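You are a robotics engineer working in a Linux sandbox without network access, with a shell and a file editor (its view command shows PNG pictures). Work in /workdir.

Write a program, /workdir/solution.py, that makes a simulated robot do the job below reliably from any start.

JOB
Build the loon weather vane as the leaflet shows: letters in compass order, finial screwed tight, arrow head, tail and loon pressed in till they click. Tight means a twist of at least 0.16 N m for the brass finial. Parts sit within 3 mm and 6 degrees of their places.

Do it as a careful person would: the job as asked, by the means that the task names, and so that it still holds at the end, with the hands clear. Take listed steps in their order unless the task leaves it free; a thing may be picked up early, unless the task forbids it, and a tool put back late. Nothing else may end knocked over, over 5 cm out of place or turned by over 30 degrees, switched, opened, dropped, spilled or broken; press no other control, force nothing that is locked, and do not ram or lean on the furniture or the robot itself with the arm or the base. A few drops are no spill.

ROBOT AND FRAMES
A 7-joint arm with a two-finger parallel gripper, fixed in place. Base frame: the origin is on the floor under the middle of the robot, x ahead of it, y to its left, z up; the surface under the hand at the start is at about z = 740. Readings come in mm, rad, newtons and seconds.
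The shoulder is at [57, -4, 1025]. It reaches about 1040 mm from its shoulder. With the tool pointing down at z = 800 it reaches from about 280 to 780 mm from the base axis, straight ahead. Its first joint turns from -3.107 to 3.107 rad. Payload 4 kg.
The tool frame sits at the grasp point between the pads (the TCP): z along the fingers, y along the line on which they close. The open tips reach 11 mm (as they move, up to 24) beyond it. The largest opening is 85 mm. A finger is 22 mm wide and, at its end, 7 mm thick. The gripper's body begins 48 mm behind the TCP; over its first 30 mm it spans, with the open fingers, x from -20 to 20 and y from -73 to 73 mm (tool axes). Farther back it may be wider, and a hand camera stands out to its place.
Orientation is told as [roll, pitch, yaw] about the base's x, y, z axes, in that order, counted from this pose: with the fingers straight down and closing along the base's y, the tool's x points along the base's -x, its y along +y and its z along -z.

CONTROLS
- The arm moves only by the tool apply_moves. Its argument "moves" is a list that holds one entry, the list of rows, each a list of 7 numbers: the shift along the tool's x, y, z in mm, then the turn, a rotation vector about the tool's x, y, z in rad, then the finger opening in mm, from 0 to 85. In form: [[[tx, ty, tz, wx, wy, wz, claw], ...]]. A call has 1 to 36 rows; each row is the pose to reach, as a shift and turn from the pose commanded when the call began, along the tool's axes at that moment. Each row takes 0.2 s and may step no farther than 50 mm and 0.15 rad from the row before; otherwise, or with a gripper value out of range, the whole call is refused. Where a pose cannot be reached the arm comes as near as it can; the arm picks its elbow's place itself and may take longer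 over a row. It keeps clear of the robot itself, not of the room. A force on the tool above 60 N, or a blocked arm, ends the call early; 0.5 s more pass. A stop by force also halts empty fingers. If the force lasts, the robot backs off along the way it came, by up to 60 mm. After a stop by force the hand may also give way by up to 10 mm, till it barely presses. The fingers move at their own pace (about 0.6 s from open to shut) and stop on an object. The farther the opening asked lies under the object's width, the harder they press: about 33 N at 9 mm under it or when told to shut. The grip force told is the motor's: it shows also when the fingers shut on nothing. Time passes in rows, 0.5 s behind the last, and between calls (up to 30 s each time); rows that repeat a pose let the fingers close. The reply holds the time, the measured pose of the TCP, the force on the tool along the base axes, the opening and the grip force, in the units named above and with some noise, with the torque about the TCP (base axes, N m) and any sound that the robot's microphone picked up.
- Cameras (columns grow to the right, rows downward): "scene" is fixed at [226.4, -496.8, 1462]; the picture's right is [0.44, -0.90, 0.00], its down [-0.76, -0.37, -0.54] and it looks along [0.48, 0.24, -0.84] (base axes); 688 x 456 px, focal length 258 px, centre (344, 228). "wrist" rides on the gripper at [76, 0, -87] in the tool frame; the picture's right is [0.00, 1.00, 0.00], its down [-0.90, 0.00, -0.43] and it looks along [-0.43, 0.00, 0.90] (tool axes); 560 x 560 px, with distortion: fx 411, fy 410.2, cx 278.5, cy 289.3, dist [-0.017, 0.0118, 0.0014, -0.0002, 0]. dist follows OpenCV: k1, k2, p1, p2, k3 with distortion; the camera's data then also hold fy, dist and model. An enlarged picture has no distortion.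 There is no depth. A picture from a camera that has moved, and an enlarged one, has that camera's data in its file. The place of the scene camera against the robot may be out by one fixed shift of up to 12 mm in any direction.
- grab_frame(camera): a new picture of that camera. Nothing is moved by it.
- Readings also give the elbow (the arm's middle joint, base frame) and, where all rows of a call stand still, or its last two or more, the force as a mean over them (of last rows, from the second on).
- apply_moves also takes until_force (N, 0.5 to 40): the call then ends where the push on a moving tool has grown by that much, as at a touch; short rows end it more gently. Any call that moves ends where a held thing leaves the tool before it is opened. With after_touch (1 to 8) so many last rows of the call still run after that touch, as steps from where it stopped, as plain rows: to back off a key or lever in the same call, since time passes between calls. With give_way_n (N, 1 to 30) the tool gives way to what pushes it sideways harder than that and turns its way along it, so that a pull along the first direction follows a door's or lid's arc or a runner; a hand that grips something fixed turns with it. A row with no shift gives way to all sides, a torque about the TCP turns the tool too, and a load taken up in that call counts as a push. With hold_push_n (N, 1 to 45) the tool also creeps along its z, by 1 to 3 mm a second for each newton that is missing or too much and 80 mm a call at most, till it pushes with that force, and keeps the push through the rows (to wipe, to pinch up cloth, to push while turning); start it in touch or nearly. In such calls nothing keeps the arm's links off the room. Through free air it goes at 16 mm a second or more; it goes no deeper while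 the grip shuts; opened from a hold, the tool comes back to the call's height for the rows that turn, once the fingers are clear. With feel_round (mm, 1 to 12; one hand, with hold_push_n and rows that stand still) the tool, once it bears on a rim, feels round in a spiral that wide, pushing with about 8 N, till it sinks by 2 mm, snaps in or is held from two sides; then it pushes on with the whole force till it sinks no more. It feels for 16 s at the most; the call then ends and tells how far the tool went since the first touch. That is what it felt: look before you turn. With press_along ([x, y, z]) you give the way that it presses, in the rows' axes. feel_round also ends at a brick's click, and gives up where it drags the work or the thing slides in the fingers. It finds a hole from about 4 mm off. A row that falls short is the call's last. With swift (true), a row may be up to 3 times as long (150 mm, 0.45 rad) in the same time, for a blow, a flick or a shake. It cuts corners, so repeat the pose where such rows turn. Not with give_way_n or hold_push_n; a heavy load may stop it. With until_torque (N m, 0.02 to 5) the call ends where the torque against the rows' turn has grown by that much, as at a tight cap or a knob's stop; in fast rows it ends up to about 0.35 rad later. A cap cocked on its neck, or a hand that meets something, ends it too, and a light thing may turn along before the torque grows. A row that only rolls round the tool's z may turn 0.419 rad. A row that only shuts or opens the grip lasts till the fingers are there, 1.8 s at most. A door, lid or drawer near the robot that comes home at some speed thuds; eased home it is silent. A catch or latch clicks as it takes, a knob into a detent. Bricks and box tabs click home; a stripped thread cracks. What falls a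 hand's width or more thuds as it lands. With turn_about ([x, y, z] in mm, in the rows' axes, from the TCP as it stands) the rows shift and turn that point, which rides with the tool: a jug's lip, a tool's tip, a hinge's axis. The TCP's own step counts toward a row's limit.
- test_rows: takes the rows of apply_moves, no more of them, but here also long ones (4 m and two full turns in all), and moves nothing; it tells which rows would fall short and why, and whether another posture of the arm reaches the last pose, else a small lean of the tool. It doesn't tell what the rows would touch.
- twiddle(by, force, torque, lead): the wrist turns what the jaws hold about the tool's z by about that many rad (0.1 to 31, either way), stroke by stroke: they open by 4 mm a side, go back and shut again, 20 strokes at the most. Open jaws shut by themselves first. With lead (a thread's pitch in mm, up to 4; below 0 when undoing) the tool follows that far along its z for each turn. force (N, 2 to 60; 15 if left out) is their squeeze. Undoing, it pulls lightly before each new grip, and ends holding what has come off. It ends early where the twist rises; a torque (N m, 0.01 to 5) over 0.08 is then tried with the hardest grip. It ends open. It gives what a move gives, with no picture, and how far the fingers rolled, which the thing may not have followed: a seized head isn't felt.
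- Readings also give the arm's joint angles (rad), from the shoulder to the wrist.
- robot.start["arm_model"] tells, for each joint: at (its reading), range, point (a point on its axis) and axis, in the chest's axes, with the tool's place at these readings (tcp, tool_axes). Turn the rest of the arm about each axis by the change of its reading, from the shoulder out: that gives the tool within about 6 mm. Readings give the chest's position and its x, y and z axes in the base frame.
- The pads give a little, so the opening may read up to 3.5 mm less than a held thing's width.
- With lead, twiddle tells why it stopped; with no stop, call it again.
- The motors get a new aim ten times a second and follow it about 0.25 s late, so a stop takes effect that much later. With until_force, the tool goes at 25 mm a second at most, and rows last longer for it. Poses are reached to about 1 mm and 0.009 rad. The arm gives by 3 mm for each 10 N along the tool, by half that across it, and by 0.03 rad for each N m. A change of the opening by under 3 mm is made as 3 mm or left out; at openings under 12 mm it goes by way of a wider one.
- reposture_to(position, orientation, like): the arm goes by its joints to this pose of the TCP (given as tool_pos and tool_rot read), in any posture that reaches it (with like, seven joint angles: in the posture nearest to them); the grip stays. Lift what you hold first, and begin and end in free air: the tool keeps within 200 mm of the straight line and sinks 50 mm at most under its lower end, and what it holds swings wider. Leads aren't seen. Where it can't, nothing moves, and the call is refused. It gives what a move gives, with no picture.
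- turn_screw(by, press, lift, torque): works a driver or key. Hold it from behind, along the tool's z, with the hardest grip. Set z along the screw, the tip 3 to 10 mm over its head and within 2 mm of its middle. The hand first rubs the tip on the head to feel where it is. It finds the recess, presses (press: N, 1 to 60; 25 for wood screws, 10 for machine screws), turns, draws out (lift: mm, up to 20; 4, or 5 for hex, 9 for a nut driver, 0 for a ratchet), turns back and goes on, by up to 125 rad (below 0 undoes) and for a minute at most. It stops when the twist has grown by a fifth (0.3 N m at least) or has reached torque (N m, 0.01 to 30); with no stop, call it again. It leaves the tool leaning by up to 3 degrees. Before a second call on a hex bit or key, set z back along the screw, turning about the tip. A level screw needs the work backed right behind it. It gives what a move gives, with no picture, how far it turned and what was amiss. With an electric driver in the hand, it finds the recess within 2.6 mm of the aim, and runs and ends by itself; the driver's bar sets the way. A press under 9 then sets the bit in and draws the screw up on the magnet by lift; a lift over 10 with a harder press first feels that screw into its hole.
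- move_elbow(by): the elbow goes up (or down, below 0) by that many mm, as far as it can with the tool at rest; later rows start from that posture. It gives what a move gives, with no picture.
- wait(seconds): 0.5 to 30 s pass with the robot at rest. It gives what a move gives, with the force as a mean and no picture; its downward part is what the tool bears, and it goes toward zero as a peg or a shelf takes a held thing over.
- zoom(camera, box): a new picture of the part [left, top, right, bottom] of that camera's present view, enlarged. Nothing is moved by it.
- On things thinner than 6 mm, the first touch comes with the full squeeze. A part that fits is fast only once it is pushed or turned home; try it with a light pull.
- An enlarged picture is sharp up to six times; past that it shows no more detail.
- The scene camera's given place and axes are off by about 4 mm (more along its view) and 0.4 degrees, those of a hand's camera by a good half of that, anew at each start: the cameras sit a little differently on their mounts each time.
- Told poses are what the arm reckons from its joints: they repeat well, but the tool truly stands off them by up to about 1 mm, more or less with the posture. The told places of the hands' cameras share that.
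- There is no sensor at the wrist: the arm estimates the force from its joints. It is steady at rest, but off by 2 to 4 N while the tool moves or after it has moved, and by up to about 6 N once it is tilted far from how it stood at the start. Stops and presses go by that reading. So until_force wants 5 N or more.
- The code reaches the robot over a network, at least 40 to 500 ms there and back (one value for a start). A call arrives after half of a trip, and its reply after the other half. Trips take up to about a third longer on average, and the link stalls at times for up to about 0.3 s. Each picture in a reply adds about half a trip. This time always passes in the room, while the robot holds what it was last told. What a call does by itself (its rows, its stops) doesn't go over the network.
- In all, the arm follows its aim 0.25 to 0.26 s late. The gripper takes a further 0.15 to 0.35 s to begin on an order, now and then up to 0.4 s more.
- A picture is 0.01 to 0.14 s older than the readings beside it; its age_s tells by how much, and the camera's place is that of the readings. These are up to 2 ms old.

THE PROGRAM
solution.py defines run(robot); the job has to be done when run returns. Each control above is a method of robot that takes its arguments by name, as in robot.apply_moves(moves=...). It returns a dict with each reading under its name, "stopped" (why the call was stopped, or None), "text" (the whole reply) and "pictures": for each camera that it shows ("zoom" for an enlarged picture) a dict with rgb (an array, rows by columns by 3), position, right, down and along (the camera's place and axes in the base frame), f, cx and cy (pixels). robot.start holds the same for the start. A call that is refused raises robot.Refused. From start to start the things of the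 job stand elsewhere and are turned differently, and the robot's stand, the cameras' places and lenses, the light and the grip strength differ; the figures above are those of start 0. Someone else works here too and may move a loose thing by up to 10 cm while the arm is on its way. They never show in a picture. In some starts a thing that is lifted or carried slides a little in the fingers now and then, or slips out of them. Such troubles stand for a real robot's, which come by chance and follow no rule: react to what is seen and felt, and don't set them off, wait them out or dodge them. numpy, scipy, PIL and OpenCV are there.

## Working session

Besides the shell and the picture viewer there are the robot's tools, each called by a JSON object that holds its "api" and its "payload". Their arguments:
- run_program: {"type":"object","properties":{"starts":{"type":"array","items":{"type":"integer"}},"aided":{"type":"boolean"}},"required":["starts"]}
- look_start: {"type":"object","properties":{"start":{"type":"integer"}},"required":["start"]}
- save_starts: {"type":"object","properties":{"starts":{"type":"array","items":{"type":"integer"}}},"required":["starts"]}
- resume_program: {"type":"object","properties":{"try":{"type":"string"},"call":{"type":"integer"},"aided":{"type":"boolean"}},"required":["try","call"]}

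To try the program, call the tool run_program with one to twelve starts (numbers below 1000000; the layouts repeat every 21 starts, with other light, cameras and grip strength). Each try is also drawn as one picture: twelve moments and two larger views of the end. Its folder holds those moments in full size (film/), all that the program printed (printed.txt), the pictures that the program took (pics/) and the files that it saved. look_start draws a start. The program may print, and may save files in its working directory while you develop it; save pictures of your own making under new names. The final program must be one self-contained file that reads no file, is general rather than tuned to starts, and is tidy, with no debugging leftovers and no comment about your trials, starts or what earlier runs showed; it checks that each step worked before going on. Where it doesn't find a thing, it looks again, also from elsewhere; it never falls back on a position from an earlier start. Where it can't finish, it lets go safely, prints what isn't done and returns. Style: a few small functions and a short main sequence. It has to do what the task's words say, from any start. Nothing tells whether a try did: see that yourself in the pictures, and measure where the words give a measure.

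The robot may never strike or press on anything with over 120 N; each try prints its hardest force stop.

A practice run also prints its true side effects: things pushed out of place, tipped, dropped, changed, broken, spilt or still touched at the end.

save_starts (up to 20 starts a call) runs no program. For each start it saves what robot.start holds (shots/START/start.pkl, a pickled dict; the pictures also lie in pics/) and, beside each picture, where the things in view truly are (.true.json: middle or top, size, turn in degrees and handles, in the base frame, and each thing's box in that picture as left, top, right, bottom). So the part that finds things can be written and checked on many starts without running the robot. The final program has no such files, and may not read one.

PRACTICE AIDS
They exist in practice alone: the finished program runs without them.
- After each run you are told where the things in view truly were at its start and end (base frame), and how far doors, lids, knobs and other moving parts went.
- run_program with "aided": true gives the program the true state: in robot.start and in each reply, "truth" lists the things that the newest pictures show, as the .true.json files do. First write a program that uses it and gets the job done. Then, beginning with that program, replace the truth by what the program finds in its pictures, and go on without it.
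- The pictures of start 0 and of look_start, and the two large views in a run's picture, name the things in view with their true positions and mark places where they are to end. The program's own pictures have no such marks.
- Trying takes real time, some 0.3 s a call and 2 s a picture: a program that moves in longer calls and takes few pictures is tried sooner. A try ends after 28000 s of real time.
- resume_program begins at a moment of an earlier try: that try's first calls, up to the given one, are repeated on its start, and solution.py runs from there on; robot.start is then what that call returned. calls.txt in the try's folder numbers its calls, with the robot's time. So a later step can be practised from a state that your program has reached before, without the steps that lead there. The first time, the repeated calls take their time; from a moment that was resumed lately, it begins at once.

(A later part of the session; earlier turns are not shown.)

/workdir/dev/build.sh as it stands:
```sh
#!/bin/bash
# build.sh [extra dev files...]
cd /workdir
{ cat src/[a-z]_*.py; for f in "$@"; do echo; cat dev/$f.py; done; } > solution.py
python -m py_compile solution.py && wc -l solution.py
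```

```bash
cd /workdir; cat src/h_job.py src/i_main.py
```

```text
# ---------------------------------------------------------------- handling parts

CLEAR = 0.5


def measure(arm, name, spread, frame=None, least=CLEAR):
    """Looks at a thing and corrects its pose if it shows clearly; tells whether it did."""
    shape, pose = SHAPES[name], arm.things[name]
    view = arm.look(middle_of(name, pose), 2 * shape.radius + 25, name)
    pose, share = fit(shape, pose, [view], spread, frame)
    if share > least:
        arm.note(name, pose)
    return share > least


def view_held(arm):
    name, shape = arm.held, SHAPES[arm.held]
    if shape.radius > 100:
        return arm.look(apply(arm.tool, (0, 0, 12)), 130, name)
    return arm.look(middle_of(name, arm.things[name]), 2 * shape.radius + 25, name)


def refit_held(arm, shape, view, least, slide=9):
    """Takes the held part to have slid if that fits the picture clearly better; tells whether it shows.

    The picture hardly tells a shift along the line of sight, so slides other than up or down are tried last.
    """
    pose = arm.things[arm.held]
    rolls = 0.1 if "ball" in arm.held or arm.held == "shaft" and arm.width > 20 else 0.003
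    pads = arm.tool @ shift(z=12) @ turn("y", np.arctan2(-arm.tool[2, 0], -arm.tool[2, 2]))
    best = fine_fit(shape, pose, [view], np.array([0.1, 0.3, 0.1, 0.003, 0.002, 0.003]), pads)[1]
    seen = best > least
    for spread, gain in (((0.3, 0.3, slide, rolls, slide / 23, rolls), 0.15), ((7, 0.3, 7, rolls, 0.65, rolls), 0.25)):
        moved, share = fit(shape, pose, [view], spread, pads) if best + gain < 1 else (pose, 0)
        if share > max(best + gain, least):
            arm.things[arm.held], arm.in_hand, seen = moved, inverse(arm.tool) @ moved, True
        best = max(best, share)
    return seen


def measure_held(arm):
    """Finds how the part lies between the pads now; tells whether it shows."""
    view = view_held(arm)
    return refit_held(arm, arm.tracing, view, 0.6) or refit_held(arm, SHAPES[arm.held], view, CLEAR)


def take_hold(arm, name, grasp):
    """Notes how the part lies between the pads and traces its edges, by which a later slide will show."""
    askew = untwist(inverse(arm.tool) @ arm.things[name] @ grasp.tool)
    arm.held, arm.grasp, arm.in_hand = name, grasp, twist(askew * (1, 0, 1, 0, 1, 0)) @ inverse(grasp.tool)
    arm.things[name] = arm.tool @ arm.in_hand
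    view = view_held(arm)
    seen = refit_held(arm, SHAPES[name], view, CLEAR, 1.5)
    arm.tracing = Tracing(SHAPES[name], arm.things[name], view) if seen else SHAPES[name]


def aim_at(arm, name, grasp, reach, least):
    """Corrects where a resting part is and how it is turned; if it isn't there, nor are those in the same holder."""
    pose = arm.things[name]
    if not measure(arm, name, (reach, reach, 0, 0, 0, 0 if name in ROUND and upright(pose) else 0.13), least=least):
        mates = [other for other in STANDS if STANDS[other] == STANDS.get(name) and name not in arm.fallen]
        for other in {name, *mates} & arm.things.keys() - set(arm.built):
            arm.lose(other)
        shun(name, grasp)
        raise Setback(f"the {name} isn't where it was")


def reach_for(arm, name, grasp):
    """Brings the open fingers round a part and shuts them."""
    arm.grip(grasp.width + FINGER_ROOM)
    arm.travel(backed_off(arm.things[name] @ grasp.tool, grasp.standoff))
    aim_at(arm, name, grasp, 10, CLEAR)
    arm.slide(backed_off(arm.things[name] @ grasp.tool, 35))
    aim_at(arm, name, grasp, 2, 0.4)
    tool = arm.things[name] @ grasp.tool
    arm.settle(backed_off(tool, 35), 1.5)
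    if arm.slide(tool, 5, until_force=10):
        arm.settle(tool, 0.8)
    if np.linalg.norm(arm.tool[:3, 3] - tool[:3, 3]) < 3:
        arm.grip(0)
        if abs(arm.width - grasp.width) < 4:
            return
        arm.grip(grasp.width + FINGER_ROOM)
    arm.slide(backed_off(tool, grasp.standoff), 15)
    shun(name, grasp)
    if name not in arm.built:
        arm.lose(name, fallen=True)
    raise Setback(f"missed the {name}")


def pick(arm, name, move):
    arm.things[name] = move.pose
    reach_for(arm, name, move.grasp)
    take_hold(arm, name, move.grasp)
    arm.slide(shift(z=LIFT) @ arm.tool, 12)


def release(arm):
    arm.held = None
    arm.grip(arm.width + RELEASE_ROOM + 1)
    arm.slide(backed_off(arm.tool, RETREAT), 15)


def hover_over(arm, seats, rise, margin=0):
    """Carries the held part to rise above the seat that is easiest for the way it is held; gives that seat."""
    grasp = Grasp(inverse(arm.in_hand), round(arm.width), 0)
    seat = placing(Obstacles(arm.things, arm.held, -2.0), seats, grasp, rise)[1]
    if seat is None:
        raise Setback(f"can't bring the {arm.held} to its place as it is held")
    goal = shift(z=rise) @ seat @ grasp.tool
    arm.travel(raised(goal, goal[2, 3] + margin) if margin else goal)
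    if not measure_held(arm) and not measure_held(arm):
        raise Setback(f"can't see how the {arm.held} lies in the fingers")
    return seat


def bring_down(arm, seat, depth, forces, enough):
    """Lowers the held part from just above its entry until it bears; tells whether it came near enough to the seat.

    It tries the forces in turn, since a tab that wedges in a tipped socket goes on under a firmer push.
    """
    goal = seat @ inverse(arm.in_hand)
    arm.settle(shift(z=depth + 4) @ goal)
    for force in forces:
        arm.slide(shift(z=-7) @ goal, 3 if depth < 45 else 5, until_force=force)
        measure_held(arm)
        if arm.things[arm.held][2, 3] - seat[2, 3] < enough:
            return True
    return False


def nudges(arm, seat):
    """Yields the seat and places around it, for a part that has landed on a rim."""
    along, across = unit(np.cross(arm.tool[:3, 1], UP)), arm.tool[:3, 1]
    for step in (0 * along, 2 * along, -2 * along, 2 * across, -2 * across, 4 * along, -4 * along):
        yield shift(*step) @ seat


def set_down(arm, seats):
    """Puts the held part on the table or into a stand."""
    name = arm.held
    seat = hover_over(arm, seats, 25)
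    slotted, hover = in_stand(name, seat), arm.tool
    for seat in nudges(arm, seat):
        if bring_down(arm, seat, TAB_LENGTH - 2 if slotted else 2, [6], 1 if slotted else 12):
            release(arm)
            arm.things[name] = shift(*seat[:2, 3], TABLE_TOP) @ turn("z", yaw_of(seat)) @ rests(name, False)[0] if slotted else seat
            arm.fallen.add(name)
            if name in STANDS and 0.1 < abs(seat[2, 1]) < 0.97:
                arm.lose(name)
            return
        arm.slide(shift(z=hover[2, 3] - arm.tool[2, 3]) @ arm.tool, 5)
    raise Setback(f"can't set the {name} down")


def lay_aside(arm):
    """Lowers the held part onto a free place, however it lies in the fingers, and lets go."""
    name, obstacles, bodies = arm.held, Obstacles(arm.things, arm.held), arm.bodies()
    options = []
    for place, heading, lean in itertools.product(free_places(arm.things, name), range(12), np.arange(-3, 4) * 0.3):
        tool = aimed(heading * PI / 6, lean)
        points = apply(tool @ arm.in_hand, SHAPES[name].corners)
        tool = shift(*place - (*points.mean(0)[:2], points[:, 2].min() - 25)) @ tool
        options.append((tool, np.ptp(points[:, 2]) / 20, [tool]))
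    tool = obstacles.easiest(options, bodies)[1]
    if tool is None:
        raise Setback(f"found no place for the {name}")
    arm.travel(tool)
    arm.slide(shift(z=-45) @ tool, 3, until_force=6)
    release(arm)
    arm.lose(name, fallen=True)


def drag_out(arm, name):
    """Draws a part from where no grasp leads on into the open, pressing on it lightly with the shut fingertips."""
    drag = None if in_stand(name, arm.things[name]) else choose_drag(arm.things, name)
    if drag is None:
        arm.lose(name, fallen=True)
        raise Setback(f"the {name} lies where no grasp leads on")
    tool, way = drag
    arm.grip(0)
    arm.travel(backed_off(tool, RETREAT))
    if arm.slide(tool, 5, until_force=6):
        arm.slide(shift(z=-12) @ tool, 2, until_force=6)
    arm.slide(shift(*way) @ arm.tool, 4, hold_push_n=7, press_along=(-tool[2, :3]).tolist())
    arm.slide(backed_off(arm.tool, RETREAT), 15)
    arm.things[name] = shift(*way) @ arm.things[name]
    arm.lose(name, fallen=True)


def put_away(arm):
    """Frees the fingers of a part that is held badly, standing it up if that can be done."""
    name = arm.held
    shun(name, arm.grasp)
    stops = standing_stops(arm.things, name, free_places(arm.things, name))
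    try:
        set_down(arm, [seat for stop in stops for seat in turned_alike(name, stop)])
    except Setback:
        if arm.held:
            lay_aside(arm)


# ---------------------------------------------------------------- building the vane

def facing(pose, direction):
    """The pose of the cross or the mast, turned by quarters till its x is nearest to this direction."""
    return min(turned_alike("cross", pose), key=lambda turned: abs(wrap(yaw_of(turned) - direction)))


def seats_for(things, name, north):
    """The poses that the part may have on the vane; north is the direction of the cross's arm for the N."""
    if name in ORNAMENT_PLACES:
        return [things["shaft"] @ shift(ORNAMENT_PLACES[name], 0, SOCKET_TOP)]
    if name in STACK:
        seat = things["mast"] @ shift(z=STACK[name])
        if name == "shaft":
            return [shift(*seat[:3, 3]) @ turn("z", yaw_of(facing(things["mast"], north - PI / 2)))]
        return turned_alike(name, seat)
    bar = facing(things["cross"], north - "NESW".index(name) * PI / 2)
    return [bar @ shift(CROSS_REACH, 0, SOCKET_TOP) @ turn("z", PI if name in "SW" else 0)]


def depth_of(name):
    """How far above its seat a part can first meet the vane."""
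    return MAST_TOP - STACK[name] if name in STACK else {"head": 35, "tail": 31}.get(name, TAB_LENGTH + 4)


def rise_of(name):
    return depth_of(name) + (5 if name == "finial" else 12)


def direct_move(things, name, north):
    """The easiest move that takes the part to its seat, if there is any."""
    grasps = None
    if name == "finial":
        grasps = [Grasp(shift(z=21) @ aimed(0, lean) @ shift(z=17 - tip_at(27)), 27, 50 * lean)
                  for lean in np.arange(9) * 0.015]
    return choose_move(things, name, seats_for(things, name, north), rise_of(name), grasps)


def choose_north(things):
    """The arm of the cross for the N that makes the letters and the arrow easiest to put on."""
    def trouble(north):
        later = {**things, "cross": things["mast"] @ shift(z=STACK["cross"])}
        later["shaft"] = seats_for(later, "shaft", north)[0]
        moves = [direct_move(later, name, north) for name in STANDS if name in things]
        arrow = Bodies([np.concatenate([apply(seats_for(later, name, north)[0], SHAPES[name].points)
                                        for name in ORNAMENT_PLACES])])
        gap = arrow.distances(apply(things["leaflet"], SHAPES["leaflet"].points), 40.0).min()
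        return sum(move.cost if move else 20 for move in moves) + (40 - gap) ** 2 / 100
    return min(yaw_of(things["mast"]) + np.arange(4) * PI / 2, key=trouble)


def detour(things, name, north):
    """A move that stands the part up or lays it down so that it can go on to its seat, or else turns it over."""
    def goes_on(later):
        return direct_move(later, name, north)
    places = free_places(things, name)
    stops = (turned_alike(name, stop) for stop in standing_stops(things, name, places) if goes_on({**things, name: stop}))
    move = choose_detour(things, name, list(itertools.islice(stops, 6)), goes_on)
    if move is None and name in STANDS and abs(things[name][2, 1]) > 0.7:
        move = choose_detour(things, name, [toppling_stops(things, name, place) for place in places[:1]])
    return move


def fetch(arm, name):
    """Takes the part in a grasp that leads to its seat, setting it down on the way if none does from where it lies."""
    for _ in range(6):
        move = direct_move(arm.things, name, arm.north)
        if move:
            return pick(arm, name, move)
        move = detour(arm.things, name, arm.north)
        if move:
            pick(arm, name, move)
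            set_down(arm, move.seats)
        else:
            drag_out(arm, name)
        if arm.lost:
            search(arm)
    raise Setback(f"found no grasp for the {name}")


def levelled(things, name):
    """The pose of the cross or the shaft without the tilt and shift that its play allows."""
    return shift(*apply(things["mast"], (0, 0, STACK[name]))) @ turn("z", yaw_of(things[name]))


def peek_at(arm, host, entry):
    """Pictures of the stud or socket under the held part, from the pose on either side that shows it best."""
    points, hover = apply(arm.things[host], SHAPES[host].points), arm.tool
    points = points[np.argsort(np.linalg.norm(points - entry, axis=1))[:40]]
    obstacles, bodies, screens, views = Obstacles(arm.things, arm.held), arm.bodies(), arm.screens(host), []
    level = turn("z", yaw_of(hover @ turn("z", -PI / 2)) + PI / 2)
    for side in (-1, 1):
        options = []
        for step in itertools.product((-50, -25, 0, 25), (20 * side, 40 * side), (0, 20)):
            tool = shift(*apply(level, step)) @ hover
            view = arm.expected_view(tool)
            unseen = hidden(view, points, np.concatenate([screens, arm.hand_screens(tool)])) | ~view.shows(points, 30)
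            options.append((tool, 5 * unseen.mean() + (abs(step[0]) + step[2] - abs(step[1])) / 150,
                            between(hover, tool, 12)[::-1]))
        peek = obstacles.easiest(options, bodies)[1]
        if peek is not None:
            arm.slide(peek, 25)
            views.append(arm.look(entry - (0, 0, 8), 70, host))
    arm.slide(hover, 25)
    return views


def measure_entry(arm, host, entry):
    """Corrects the pose of the mast, the cross or the shaft from close to where the held part is to enter."""
    views = peek_at(arm, host, entry)
    if host == "mast":
        pose, share = fit(SHAPES[host], arm.things[host], views, (8, 8, 0.9, 0, 0, 0), shift(*entry))
    else:
        pose = levelled(arm.things, host)
        hub = shift(*middle_of(host, pose)) @ turn("z", np.arctan2(*(entry - pose[:3, 3])[1::-1]))
        pose, share = fit(SHAPES[host], pose, views, (3, 0.9, 0.5, 0.015, 0.045, 0.065), hub)
    if share < CLEAR:
        arm.lose("mast")
        raise Setback(f"the {host} isn't where it was")
    arm.note(host, pose)


def level_seats(arm):
    """The held part's seats, upright and at the height that they have when nothing tips in its play."""
    host = HOSTS[arm.held]
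    height = arm.things["mast"][2, 3] + (STACK[arm.held] if host == "mast" else STACK[host] + SOCKET_TOP)
    return [shift(*seat[:2, 3], height) @ turn("z", yaw_of(seat)) for seat in seats_for(arm.things, arm.held, arm.north)]


def line_up(arm):
    """Brings the held part over its entry and measures both; gives its seat."""
    name, host = arm.held, HOSTS[arm.held]
    hover_over(arm, level_seats(arm), rise_of(name), 20)
    seat = hover_over(arm, level_seats(arm), rise_of(name))
    measure_entry(arm, host, apply(seat, (0, 0, depth_of(name) if host == "mast" else 0)))
    measure_held(arm)
    return min(level_seats(arm), key=lambda pose: angle_between(pose, seat))


def in_socket(arm, name):
    """Tells whether this is an ornament that has been left in its socket."""
    if name not in ORNAMENT_PLACES or arm.held == name:
        return False
    return np.linalg.norm((arm.things[name] - seats_for(arm.things, name, arm.north)[0])[:3, 3]) < 20


def take_by_faces(arm, name):
    """Grips an ornament that stands in its socket in a way that bears the push."""
    seat = seats_for(arm.things, name, arm.north)[0]
    arm.things[name] = shift(*(arm.things[name] - seat)[:3, 3]) @ seat
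    grasps = [replace(grasp, standoff=40) for grasp in grasps_of(name) if grasp.width < 15]
    move = choose_move(arm.things, name, [arm.things[name]], 0, grasps)
    if move is None:
        raise Setback(f"found no grasp for pressing the {name} home")
    reach_for(arm, name, move.grasp)
    take_hold(arm, name, move.grasp)


def resists_pull(arm):
    return not arm.slide(shift(z=20) @ arm.tool, 1.5, until_force=8)


def press_home(arm):
    """Presses harder and harder until the tab snaps in; tells whether it did or, failing a sound, resists a pull."""
    name = arm.held
    if arm.width > 15 and "snap" not in arm.sounds:
        release(arm)
        take_by_faces(arm, name)
    for force in (12, 18, 25, 32):
        if "snap" in arm.sounds:
            break
        arm.slide(shift(z=-force / 2 - 8) @ arm.tool, 1.5, until_force=force)
        arm.slide(shift(z=1) @ arm.tool)
    return "snap" in arm.sounds or resists_pull(arm)


def screw_tight(arm):
    """Turns the finial down until it resists the twist; tells whether it did."""
    tight = False
    for _ in range(6):
        if not tight:
            arm.command("twiddle", by=25, force=25, torque=0.24, lead=1.0)
            tight = "twist" in str(arm.reading["stopped"])
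    if not tight:
        arm.grip(0)
    return tight


def measure_mast(arm):
    """Looks from above where the mast stands, as it may have been pushed."""
    arm.travel(lookout(arm.things["mast"][:3, 3]))
    if not measure(arm, "mast", (12, 12, 0, 0, 0, 0.06), least=0.4):
        arm.lose("mast")
        raise Setback("the mast isn't where it was")


def insert(arm):
    """Seats the held part; where it lands on a rim it is drawn back and aimed anew. Gives the seat."""
    name = arm.held
    forces, enough = [8, 14] if name in STANDS else [8], 9 if name == "finial" else 4
    for nudge in (0, 0, 2, -2, 4, -4):
        seat = line_up(arm)
        aside, arm.sounds = nudge * unit(np.cross(arm.tool[:3, 1], UP)), ""
        if bring_down(arm, shift(*aside) @ seat, depth_of(name), forces, enough):
            if screw_tight(arm) if name == "finial" else name not in ORNAMENT_PLACES or press_home(arm):
                return seat
        arm.slide(shift(z=seat[2, 3] + rise_of(name) - arm.things[name][2, 3]) @ arm.tool, 5, until_force=20)
        measure_mast(arm)
    raise Setback(f"the {name} doesn't go home")


def seen_at(arm, name, seat):
    """Tells whether the part shows at this seat, whose host may tip; if not, it sticks askew above it or is lost."""
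    spread, hub = (2, 2, 3, 0.015, 0.015, 0 if name in ROUND else 0.1), None
    if name in STANDS:
        spread, hub = (2.5, 2.5, 1.5, 0.1, 0.1, 0.05), levelled(arm.things, HOSTS[name]) @ shift(z=10)
    for look in range(3):
        arm.things[name] = seat
        if look or name in STANDS:
            arm.travel(side_view(arm, name, elsewhere=look > 0))
        if measure(arm, name, spread, hub) and abs(arm.things[name][2, 3] - seat[2, 3]) < (4 if name in STACK else 12):
            arm.things[name] = arm.things[name] if name in STACK else seat
            return True
    arm.things[name] = shift(z=12) @ seat
    if not measure(arm, name, (12, 2, 12, 0.1, 0.39, 0.13), arm.things[name] @ shift(*SHAPES[name].middle), 0.56):
        arm.lose(name, fallen=True)
    return False


def put_on(arm, name):
    left_there = in_socket(arm, name)
    if left_there:
        take_by_faces(arm, name)
    elif arm.held != name:
        if name in ORNAMENT_PLACES:
            point_arrow_east(arm, 0.3)
        fetch(arm, name)
    seat = arm.things[name] if left_there and resists_pull(arm) else insert(arm)
    release(arm)
    arm.things[name] = seat if name in STACK else seats_for(arm.things, name, arm.north)[0]
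    if name not in ORNAMENT_PLACES and not seen_at(arm, name, arm.things[name]):
        raise Setback(f"the {name} isn't on its seat")
    arm.built.append(name)


def measure_swing(arm):
    """Finds where the shaft, which turns freely, points now; gives its level pose."""
    measure_mast(arm)
    arm.note("shaft", levelled(arm.things, "shaft"))
    if not measure(arm, "shaft", (0.9, 0.9, 0.5, 0.01, 0.04, PI), arm.things["shaft"] @ shift(z=14), 0.4):
        arm.lose("mast")
        raise Setback("the shaft isn't where it was")
    return levelled(arm.things, "shaft")


def point_arrow_east(arm, tolerance):
    """Looks where the arrow points and swings it back by its bar if that is too far from east."""
    grasps = [Grasp(shift(-80, 0, 11) @ aimed(heading, lean) @ shift(z=6 - tip_at(8)), 8, abs(lean))
              for heading in FACES for lean in np.arange(-3, 7) * 0.13]
    for _ in range(4):
        pose = measure_swing(arm)
        swing = wrap(yaw_of(seats_for(arm.things, "shaft", arm.north)[0]) - yaw_of(pose))
        if abs(swing) < tolerance:
            return
        arc = [pose @ turn("z", angle) for angle in np.linspace(0, np.clip(swing, -1.2, 1.2), 13)]
        move = choose_move(arm.things, "shaft", arc[-1:], 0, grasps)
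        if move is None:
            break
        reach_for(arm, "shaft", move.grasp)
        on_shaft = inverse(levelled(arm.things, "shaft")) @ arm.tool
        arm.follow([step @ on_shaft for step in arc[1:]], until_force=10)
        arm.note("shaft", arm.tool @ inverse(on_shaft))
        release(arm)
    print("The arrow does not point east.")


def check_vane(arm):
    """Looks the finished vane over; a letter or an ornament that has come off counts as loose again."""
    point_arrow_east(arm, 0.035)
    for name in STANDS:
        if not seen_at(arm, name, arm.things[name]):
            arm.built.remove(name)
            raise Setback(f"the {name} has come off")


def get_ready(arm):
    """Checks the hand's camera and finds the table, on which everything is still to be found."""
    arm.calibrate()
    views = [View(p["rgb"], camera_of(p), p["f"], (p["cx"], p["cy"])) for p in arm.robot.start["pictures"].values()]
    arm.things["table"] = find_table(views)
    arm.lost = dict.fromkeys(("leaflet", "mast", *ORDER), arm.things["table"][:3, 3])


def check_seat(arm, name):
    """Looks whether a part that was lost near its seat has come to rest there."""
    if name in ORNAMENT_PLACES:
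        measure_swing(arm)
    seat = seats_for(arm.things, name, arm.north)[0]
    if np.linalg.norm((arm.lost[name] - seat[:3, 3])[:2]) < 80:
        del arm.lost[name]
        if seen_at(arm, name, seat) and name not in ("finial", *ORNAMENT_PLACES):
            arm.built.append(name)


def take_stock(arm):
    """Finds what is lost and how the vane stands."""
    arm.rise()
    if "mast" not in arm.things:
        survey(arm)
    name = next((name for name in ORDER if name not in arm.built), None)
    if name in arm.fallen & arm.lost.keys() and "mast" not in arm.lost:
        check_seat(arm, name)
    if arm.lost:
        search(arm)
    if "cross" not in arm.built:
        arm.north = choose_north(arm.things)
    if "shaft" in arm.built:
        point_arrow_east(arm, PI if arm.held else 0.3)


def stand_clear(arm):
    """Puts away what is still in the fingers and raises the hand."""
    for step in (put_away, Arm.rise)[not arm.held:]:
        try:
            step(arm)
        except (Setback, arm.robot.Refused) as setback:
            print("Setback:", setback)


def run(robot):
    arm, setbacks, stuck_with = Arm(robot), [], None
    get_ready(arm)
    while len(setbacks) < 30 and not (len(setbacks) >= 8 and len(set(setbacks[-8:])) == 1):
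        try:
            take_stock(arm)
            for name in ORDER:
                if name not in arm.built:
                    put_on(arm, name)
            check_vane(arm)
            break
        except (Setback, robot.Refused) as setback:
            print("Setback:", setback)
            setbacks.append(str(setback))
            if arm.held and arm.held == stuck_with:
                stand_clear(arm)
            stuck_with = arm.held
    stand_clear(arm)
    missing = [name for name in ORDER if name not in arm.built]
    print("Not done: " + ", ".join(missing) if missing else "The weather vane is built.")
```

```bash
cd /workdir; cat dev/debug.py | head -120; echo "STOP='cross'" > dev/stop.py; dev/build.sh debug stop; cat dev/ev.sh
```

```text
# ---- development only
import pickle as _pk, time as _tm
np.set_printoptions(precision=2,suppress=True,linewidth=190)
TN={'mast':'weather vane mast','large ball':'large copper ball','cross':'compass cross','N':'north letter','E':'east letter','S':'south letter','W':'west letter','small ball':'small copper ball','sleeve':'long brass sleeve','shaft':'arrow shaft','ring':'white bearing ring','finial':'brass finial','tail':'arrow tail','loon':'loon figure','head':'arrow head','leaflet':'leaflet'}
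_print=print
def log(*a):
    with open('log.txt','a') as f: _print(*a,file=f)
NT={b:a for a,b in TN.items()}; ARM=[None]; LAST={}; HELD={}; TRUTH={}; _N=[0]; SAVE_VIEWS=True
def true_pose(n):
    t=TRUTH[TN[n]]; R=turn('z',np.radians(t['yaw']))
    if t['tilt']>60: R=R@(turn('y',PI/2) if n=='finial' else turn('x',PI/2))
    elif n=='head': R=R@turn('y',np.radians(t['tilt']))
    return shift(*t['centre'])@R@shift(*-SHAPES[n].middle)
def _name(shape): return next((n for n,s in SHAPES.items() if s.middle is shape.middle),'other')
_fit=fit; QUIET=[False]
def fit(shape,pose,views,spread,frame=None,tries=5):
    P,q=_fit(shape,pose,views,spread,frame,tries)
    if QUIET[0] or not views: return P,q
    n=_name(shape); _N[0]+=1; F=shift(*apply(pose,shape.middle)) if frame is None else frame
    d=untwist(inverse(F)@P@inverse(pose)@F); t=TRUTH.get(TN.get(n))
    log(f'  fit{_N[0]:03d} {n} q={q:.2f} d={d[:3]} w={np.degrees(d[3:])} at={apply(P,shape.middle)} yaw={np.degrees(yaw_of(P)):.1f}', f"true={t['centre']} {t['yaw']} {t['tilt']}" if t else '')
    if SAVE_VIEWS:
        ims=[]
        for v in views[:2]:
            im=np.ascontiguousarray((255*(v.rgb/255.)**(1/1.3)).astype(np.uint8)); p,_=outline(shape,P,v,500)
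            for u in v.project(apply(P,p)): cv2.circle(im,tuple(np.round(u*8).astype(int)),5,(0,255,0),-1,cv2.LINE_AA,3)
            ims.append(im)
        tag=f"f{_N[0]:03d}_{n.replace(' ','')}"
        cv2.imwrite(tag+'.jpg',np.concatenate(ims,1)[...,::-1])
        _pk.dump(dict(name=n,edges=shape.edges if isinstance(shape,Tracing) else None,pose=pose,result=P,spread=spread,frame=frame,truth=t,views=[(cv2.imencode('.png',v.rgb)[1],v.camera,v.focal,v.centre,v.screens.astype(np.float32),v.focus,v.depth) for v in views]),open(tag+'.pkl','wb'))
    return P,q
_matches=matches
def matches(overviews,table,name,rests):
    QUIET[0]=True; r=_matches(overviews,table,name,rests); QUIET[0]=False
    log('  match',name,[(round(float(m[0]),2),middle_of(name,m[2]).round().tolist(),round(np.degrees(yaw_of(m[2])))) for m in sorted(r,key=lambda m:-m[0])[:3]])
    return r
class Spy:
    def __init__(s,robot):
        s._r=robot; s.start=robot.start; s.Refused=robot.Refused; s._n=globals().get('FIRST',0); s._note(robot.start)
    def _note(s,r):
        out=[]
        for t in r.get('truth') or []:
            TRUTH[t['name']]=t; n=NT.get(t['name'],t['name']); c=np.array(t['centre']); a=ARM[0]
            if a is not None and a.held==n and 'tool_pos' in r:
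                T=shift(*r['tool_pos']); T[:3,:3]=Rotation.from_euler('xyz',r['tool_rot']).as_matrix(); T=T@turn('y',PI)
                l=apply(inverse(T),c); old=HELD.get(n)
                if old is None or np.abs(l-old).max()>1.8: HELD[n]=l; out.append(f"   * in hand {n} {l} tilt={t['tilt']} yaw={t['yaw']} belief={apply(a.in_hand,SHAPES[n].middle)}")
                LAST.pop(n,None)
            else:
                HELD.pop(n,None); old=LAST.get(n)
                if old is None: LAST[n]=t
                elif np.abs(c-old['centre']).max()>1.5 or (abs(wrap(t['yaw']-old['yaw'],360))>1.5 and n not in ROUND) or abs(t['tilt']-old['tilt'])>1.5:
                    LAST[n]=t; out.append(f"   * moved {n} {old['centre']} {old['yaw']} {old['tilt']} -> {t['centre']} {t['yaw']} {t['tilt']}")
        return out
    def __getattr__(s,k):
        f=getattr(s._r,k)
        def call(**kw):
            r=f(**kw); out=s._note(r); s._n+=1
            if 'tool_pos' in r:
                rows=kw.get('moves',[[]])[0]; opts={a:b for a,b in kw.items() if a not in('moves','like','position','orientation')}
                head=r['text'].split('clock')[0].strip()[:260].replace('\n',' ')
                extra={a:b for a,b in r.items() if a not in ('stopped','text','clock','tool_pos','tool_rot','contact_force','ft_torque','grip_width','grasp_force','joint angles','elbow','truth','pictures','chest position','chest axes','mean force') and not a.startswith('joints allow')}
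                log(f"#{s._n} t={r['clock']:.0f} {k[:7]} n={len(rows)} {opts or ''} p={np.array(r['tool_pos'])} F={np.array(r['contact_force'])} T={np.array(r['ft_torque'])} g={r['grip_width']}/{r['grasp_force']} q={np.array(r['joint angles'])}",r['stopped'] or '',head,extra or '')
            for o in out: log(o)
            return r
        return call
_pick=pick
def pick(arm,name,m):
    g=m.grasp.tool; log(f'PICK {name} cost={m.cost:.2f} at={g[:3,3]} w={m.grasp.width} lean={np.degrees(np.arcsin(g[2,0])):.0f} q={joints_for(m.pose@g)}')
    return _pick(arm,name,m)
_refit=refit_held
def refit_held(arm,*a):
    old=arm.in_hand; r=_refit(arm,*a)
    if arm.in_hand is not old:
        d=untwist(shift(z=-12)@arm.in_hand@inverse(old)@shift(z=12)); log(f'  SLID d={d[:3]} w={np.degrees(d[3:])} belief={apply(arm.in_hand,SHAPES[arm.held].middle)}')
    if not r: log('  NOT SEEN')
    return r
_bring_down=bring_down
def bring_down(arm,seat,*a):
    g=_bring_down(arm,seat,*a); log(f'  GAP {arm.things[arm.held][2,3]-seat[2,3]:.1f}'); return g
def print(*a): _print(*a); log('!!!',*a)
KEYS=('things','built','held','in_hand','mount','opening','north','fallen','lost')
def _save(arm,tag): _pk.dump({**{k:getattr(arm,k) for k in KEYS},'lens':{**arm.lens,'rgb':None}},open(f'state_{arm.robot._n}_{tag.replace(" ","")}.pkl','wb'))
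_put_on=put_on
def put_on(arm,name):
    if name==globals().get('STOP'): raise KeyboardInterrupt
    _save(arm,name); log('=====',name,f'cpu={_tm.process_time():.0f}'); _put_on(arm,name)
_find_lost=find_lost
def find_lost(arm,views):
    log('===== find_lost',list(arm.lost),'fallen',arm.fallen,f'cpu={_tm.process_time():.0f}'); was=list(arm.lost); _find_lost(arm,views)
    log('  FOUND',{n:middle_of(n,arm.things[n]).round(1).tolist() for n in was if n not in arm.lost},'left',list(arm.lost))
_take_stock=take_stock; _SKIP=['STATE' in globals() and not globals().get('STOCK')]
def take_stock(arm):
    if _SKIP[0]: _SKIP[0]=False; return
    _save(arm,'stock'); log('===== stock',f'cpu={_tm.process_time():.0f}'); _take_stock(arm)
_set_down=set_down
def set_down(arm,seats):
    log('SETDOWN',arm.held,seats[0][:3,3],upright(seats[0])); return _set_down(arm,seats)
_init=Arm.__init__
def _new_init(arm,robot):
    ARM[0]=None
    if 'STATE' in globals():
        import base64
        S=_pk.loads(base64.b64decode(STATE)); S['lens']['rgb']=np.zeros((560,560,3),np.uint8)
        arm.robot=Spy(robot); arm.sounds=''; arm.fallen=set(); arm.lost={}; arm.grasp=Grasp(np.eye(4),0,0); arm.__dict__.update(S); arm.tracing=SHAPES.get(arm.held); arm.command('wait',seconds=0.5)
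    else: _init(arm,Spy(robot))
    ARM[0]=arm
Arm.__init__=_new_init
if 'STATE' in globals():
    def get_ready(arm): pass
# practice drops: DROP = {part: height in mm above the pick at which the fingers open}
_pick2=pick
def pick(arm,name,m):
    _pick2(arm,name,m)
    D=globals().get('DROP',{})
    if name in D:
        h=D.pop(name); log('DROP',name,h)
        arm.follow(climb(arm.tool,arm.tool[2,3]+h))
        arm.held=None; arm.grip(arm.width+25); arm.command('wait',seconds=1.0); arm.grip(0); arm.lose(name,fallen=True)
        raise Setback(f'the {name} slipped out of the fingers (practice)')
2130 solution.py
#!/bin/bash
# ev.sh run : events only
grep -nE "^ *\* moved|!!!|GAP|=====|SLID|NOT|PICK|SETDOWN|DROP|FOUND|heard" /workdir/runs/$1/log.txt | sed -E 's/ q=\[[^]]*\]//; s/ T=\[[^]]*\]//; s/ +/ /g; s/\[ /[/g; s/\.0([], ])/\1/g' | cut -c1-${W:-150}
```

{"api": "run_program", "payload": {"starts": [22,27], "aided": true}}

```text
start 22: the program ran to its end; ended at 231 s after 97 calls; force stops 0; side effects: none; picture: runs/036_start22/film.png
truly, at the start (base frame, mm): weather vane mast middle [600.0, 229.0, 858.0], turned -78.0 degrees; large copper ball middle [752.0, 313.0, 765.0], turned 86.0 degrees; compass cross middle [680.0, 522.0, 750.0], turned -23.0 degrees; north letter middle [456.0, 409.0, 780.0], turned -93.0 degrees; east letter middle [463.0, 549.0, 780.0], turned -93.0 degrees; south letter middle [452.0, 339.0, 780.0], turned -93.0 degrees; west letter middle [459.0, 479.0, 781.0], turned -93.0 degrees; small copper ball middle [446.0, 131.0, 758.0], turned 43.0 degrees; long brass sleeve middle [490.0, 76.0, 761.0], turned -117.0 degrees; arrow shaft middle [739.0, -110.0, 754.0], turned -59.0 degrees; white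 bearing ring middle [453.0, -81.0, 744.0], turned 87.0 degrees; brass finial middle [494.0, 625.0, 754.0], turned -69.0 degrees; arrow head middle [600.0, -174.0, 777.0], turned -87.0 degrees; loon figure middle [593.0, -62.0, 804.0], turned -87.0 degrees; arrow tail middle [586.0, 52.0, 776.0], turned -87.0 degrees; letter holder middle [457.0, 444.0, 752.0], turned -93.0 degrees
truly, at the end (base frame, mm): weather vane mast middle [600.0, 229.0, 858.0], turned -78.0 degrees; large copper ball middle [600.0, 230.0, 805.0], turned -35.0 degrees; compass cross middle [680.0, 522.0, 750.0], turned -23.0 degrees; north letter middle [456.0, 409.0, 780.0], turned -93.0 degrees; east letter middle [463.0, 549.0, 780.0], turned -93.0 degrees; south letter middle [452.0, 339.0, 780.0], turned -93.0 degrees; west letter middle [459.0, 479.0, 781.0], turned -93.0 degrees; arrow shaft middle [739.0, -110.0, 754.0], turned -59.0 degrees; brass finial middle [494.0, 625.0, 754.0], turned -69.0 degrees; arrow head middle [600.0, -174.0, 777.0], turned -87.0 degrees; loon figure middle [593.0, -62.0, 804.0], turned -87.0 degrees; arrow tail middle [586.0, 52.0, 776.0], turned -87.0 degrees; letter holder middle [457.0, 444.0, 752.0], turned -93.0 degrees; ornament holder middle [593.0, -56.0, 763.0], turned -87.0 degrees; leaflet middle [963.0, 149.0, 873.0], turned -90.0 degrees

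start 27: the program ran to its end; ended at 185 s after 94 calls; force stops 0; side effects: none; picture: runs/036_start27/film.png
truly, at the start (base frame, mm): weather vane mast middle [657.0, -330.0, 858.0], turned -131.0 degrees; large copper ball middle [532.0, -253.0, 765.0], turned 62.0 degrees; compass cross middle [888.0, -147.0, 750.0], turned 65.0 degrees; north letter middle [631.0, -111.0, 780.0], turned -125.0 degrees; east letter middle [712.0, 4.0, 780.0], turned -125.0 degrees; south letter middle [591.0, -168.0, 780.0], turned -125.0 degrees; west letter middle [672.0, -54.0, 781.0], turned -125.0 degrees; small copper ball middle [680.0, -536.0, 758.0], turned -130.0 degrees; long brass sleeve middle [527.0, -401.0, 761.0], turned 22.0 degrees; arrow shaft middle [257.0, -599.0, 754.0], turned -136.0 degrees; white bearing ring middle [304.0, -440.0, 744.0], turned -15.0 degrees; brass finial middle [868.0, 95.0, 754.0], turned -85.0 degrees; arrow head middle [340.0, -603.0, 777.0], turned -157.0 degrees; loon figure middle [443.0, -560.0, 804.0], turned -157.0 degrees; arrow tail middle [548.0, -515.0, 776.0], turned -157.0 degrees; ornament holder middle [449.0, -557.0, 763.0], turned -157.0 degrees
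truly, at the end (base frame, mm): weather vane mast middle [657.0, -330.0, 858.0], turned -131.0 degrees; large copper ball middle [657.0, -331.0, 805.0], turned -84.0 degrees; compass cross middle [888.0, -147.0, 750.0], turned 65.0 degrees; north letter middle [631.0, -111.0, 780.0], turned -125.0 degrees; east letter middle [712.0, 4.0, 780.0], turned -125.0 degrees; south letter middle [591.0, -168.0, 780.0], turned -125.0 degrees; west letter middle [672.0, -54.0, 781.0], turned -125.0 degrees; small copper ball middle [680.0, -536.0, 758.0], turned -130.0 degrees; long brass sleeve middle [527.0, -401.0, 761.0], turned 22.0 degrees; arrow shaft middle [257.0, -599.0, 754.0], turned -136.0 degrees; brass finial middle [868.0, 95.0, 754.0], turned -85.0 degrees; arrow head middle [340.0, -603.0, 777.0], turned -157.0 degrees; loon figure middle [443.0, -560.0, 804.0], turned -157.0 degrees; arrow tail middle [548.0, -515.0, 776.0], turned -157.0 degrees; letter holder middle [651.0, -82.0, 752.0], turned -125.0 degrees; ornament holder middle [449.0, -557.0, 763.0], turned -157.0 degrees
```

```bash
cd /workdir; for s in 22 27; do echo == $s; W=170 dev/ev.sh 036_start$s | tail -14; grep "in hand" runs/036_start$s/log.txt | cut -c1-150; done
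```

```text
== 22
2:===== stock cpu=2
8:===== find_lost ['leaflet', 'mast', 'large ball', 'cross', 'W', 'S', 'E', 'N', 'small ball', 'sleeve', 'shaft', 'ring', 'finial', 'head', 'tail', 'loon'] fallen set() c
82: FOUND {'leaflet': [965.4, 149.7, 873.1], 'mast': [600.4, 229.8, 858.5], 'large ball': [752.6, 312.9, 765.5], 'cross': [679.8, 522.5, 750], 'W': [459.2, 479.8, 780.8],
83:===== large ball cpu=71
84:PICK large ball cost=0.24 at=[-2.79 0. 27.11] w=53 lean=60
95: SLID d=[-0.28 -0.01 0.09] w=[1.19 1.31 -0.95] belief=[-0.61 0.17 3.65]
117: GAP 0.3
   * in hand large ball [-1.01  0.46  2.67] tilt=0 yaw=89.0 belief=[-0.61  0.17  3.65]
   * in hand large ball [-0.25  0.26  4.04] tilt=1 yaw=-35.0 belief=[-0.61  0.17  3.65]
   * in hand large ball [-0.21  0.18  3.53] tilt=1 yaw=-35.0 belief=[-0.61  0.17  3.65]
   * in hand large ball [-0.14 -0.27  3.84] tilt=1 yaw=-35.0 belief=[-0.61  0.17  3.65]
   * in hand large ball [-0.49  0.23  4.03] tilt=1 yaw=-35.0 belief=[-0.61  0.17  3.65]
   * in hand large ball [0.11 0.47 3.86] tilt=1 yaw=-35.0 belief=[-0.61  0.17  3.65]
== 27
2:===== stock cpu=2
8:===== find_lost ['leaflet', 'mast', 'large ball', 'cross', 'W', 'S', 'E', 'N', 'small ball', 'sleeve', 'shaft', 'ring', 'finial', 'head', 'tail', 'loon'] fallen set() c
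79: FOUND {'leaflet': [813.3, -647.2, 873.1], 'mast': [656.9, -329.5, 858.5], 'large ball': [532.2, -252.9, 765.5], 'cross': [888.4, -146.5, 750], 'W': [671.6, -53.6, 780
80:===== large ball cpu=69
81:PICK large ball cost=0.27 at=[-2.79 0. 27.11] w=53 lean=60
112: GAP -0.3
   * in hand large ball [0.1  0.11 3.37] tilt=0 yaw=62.0 belief=[0.13 0.   3.02]
   * in hand large ball [0.61 0.23 3.45] tilt=0 yaw=-84.0 belief=[0.13 0.   3.02]
   * in hand large ball [ 0.62 -0.07  3.47] tilt=0 yaw=-84.0 belief=[0.13 0.   3.02]
   * in hand large ball [0.11 0.57 2.79] tilt=0 yaw=-84.0 belief=[0.13 0.   3.02]
   * in hand large ball [0.49 0.4  3.04] tilt=0 yaw=-84.0 belief=[0.13 0.   3.02]
   * in hand large ball [0.69 0.48 2.58] tilt=0 yaw=-84.0 belief=[0.13 0.   3.02]
```

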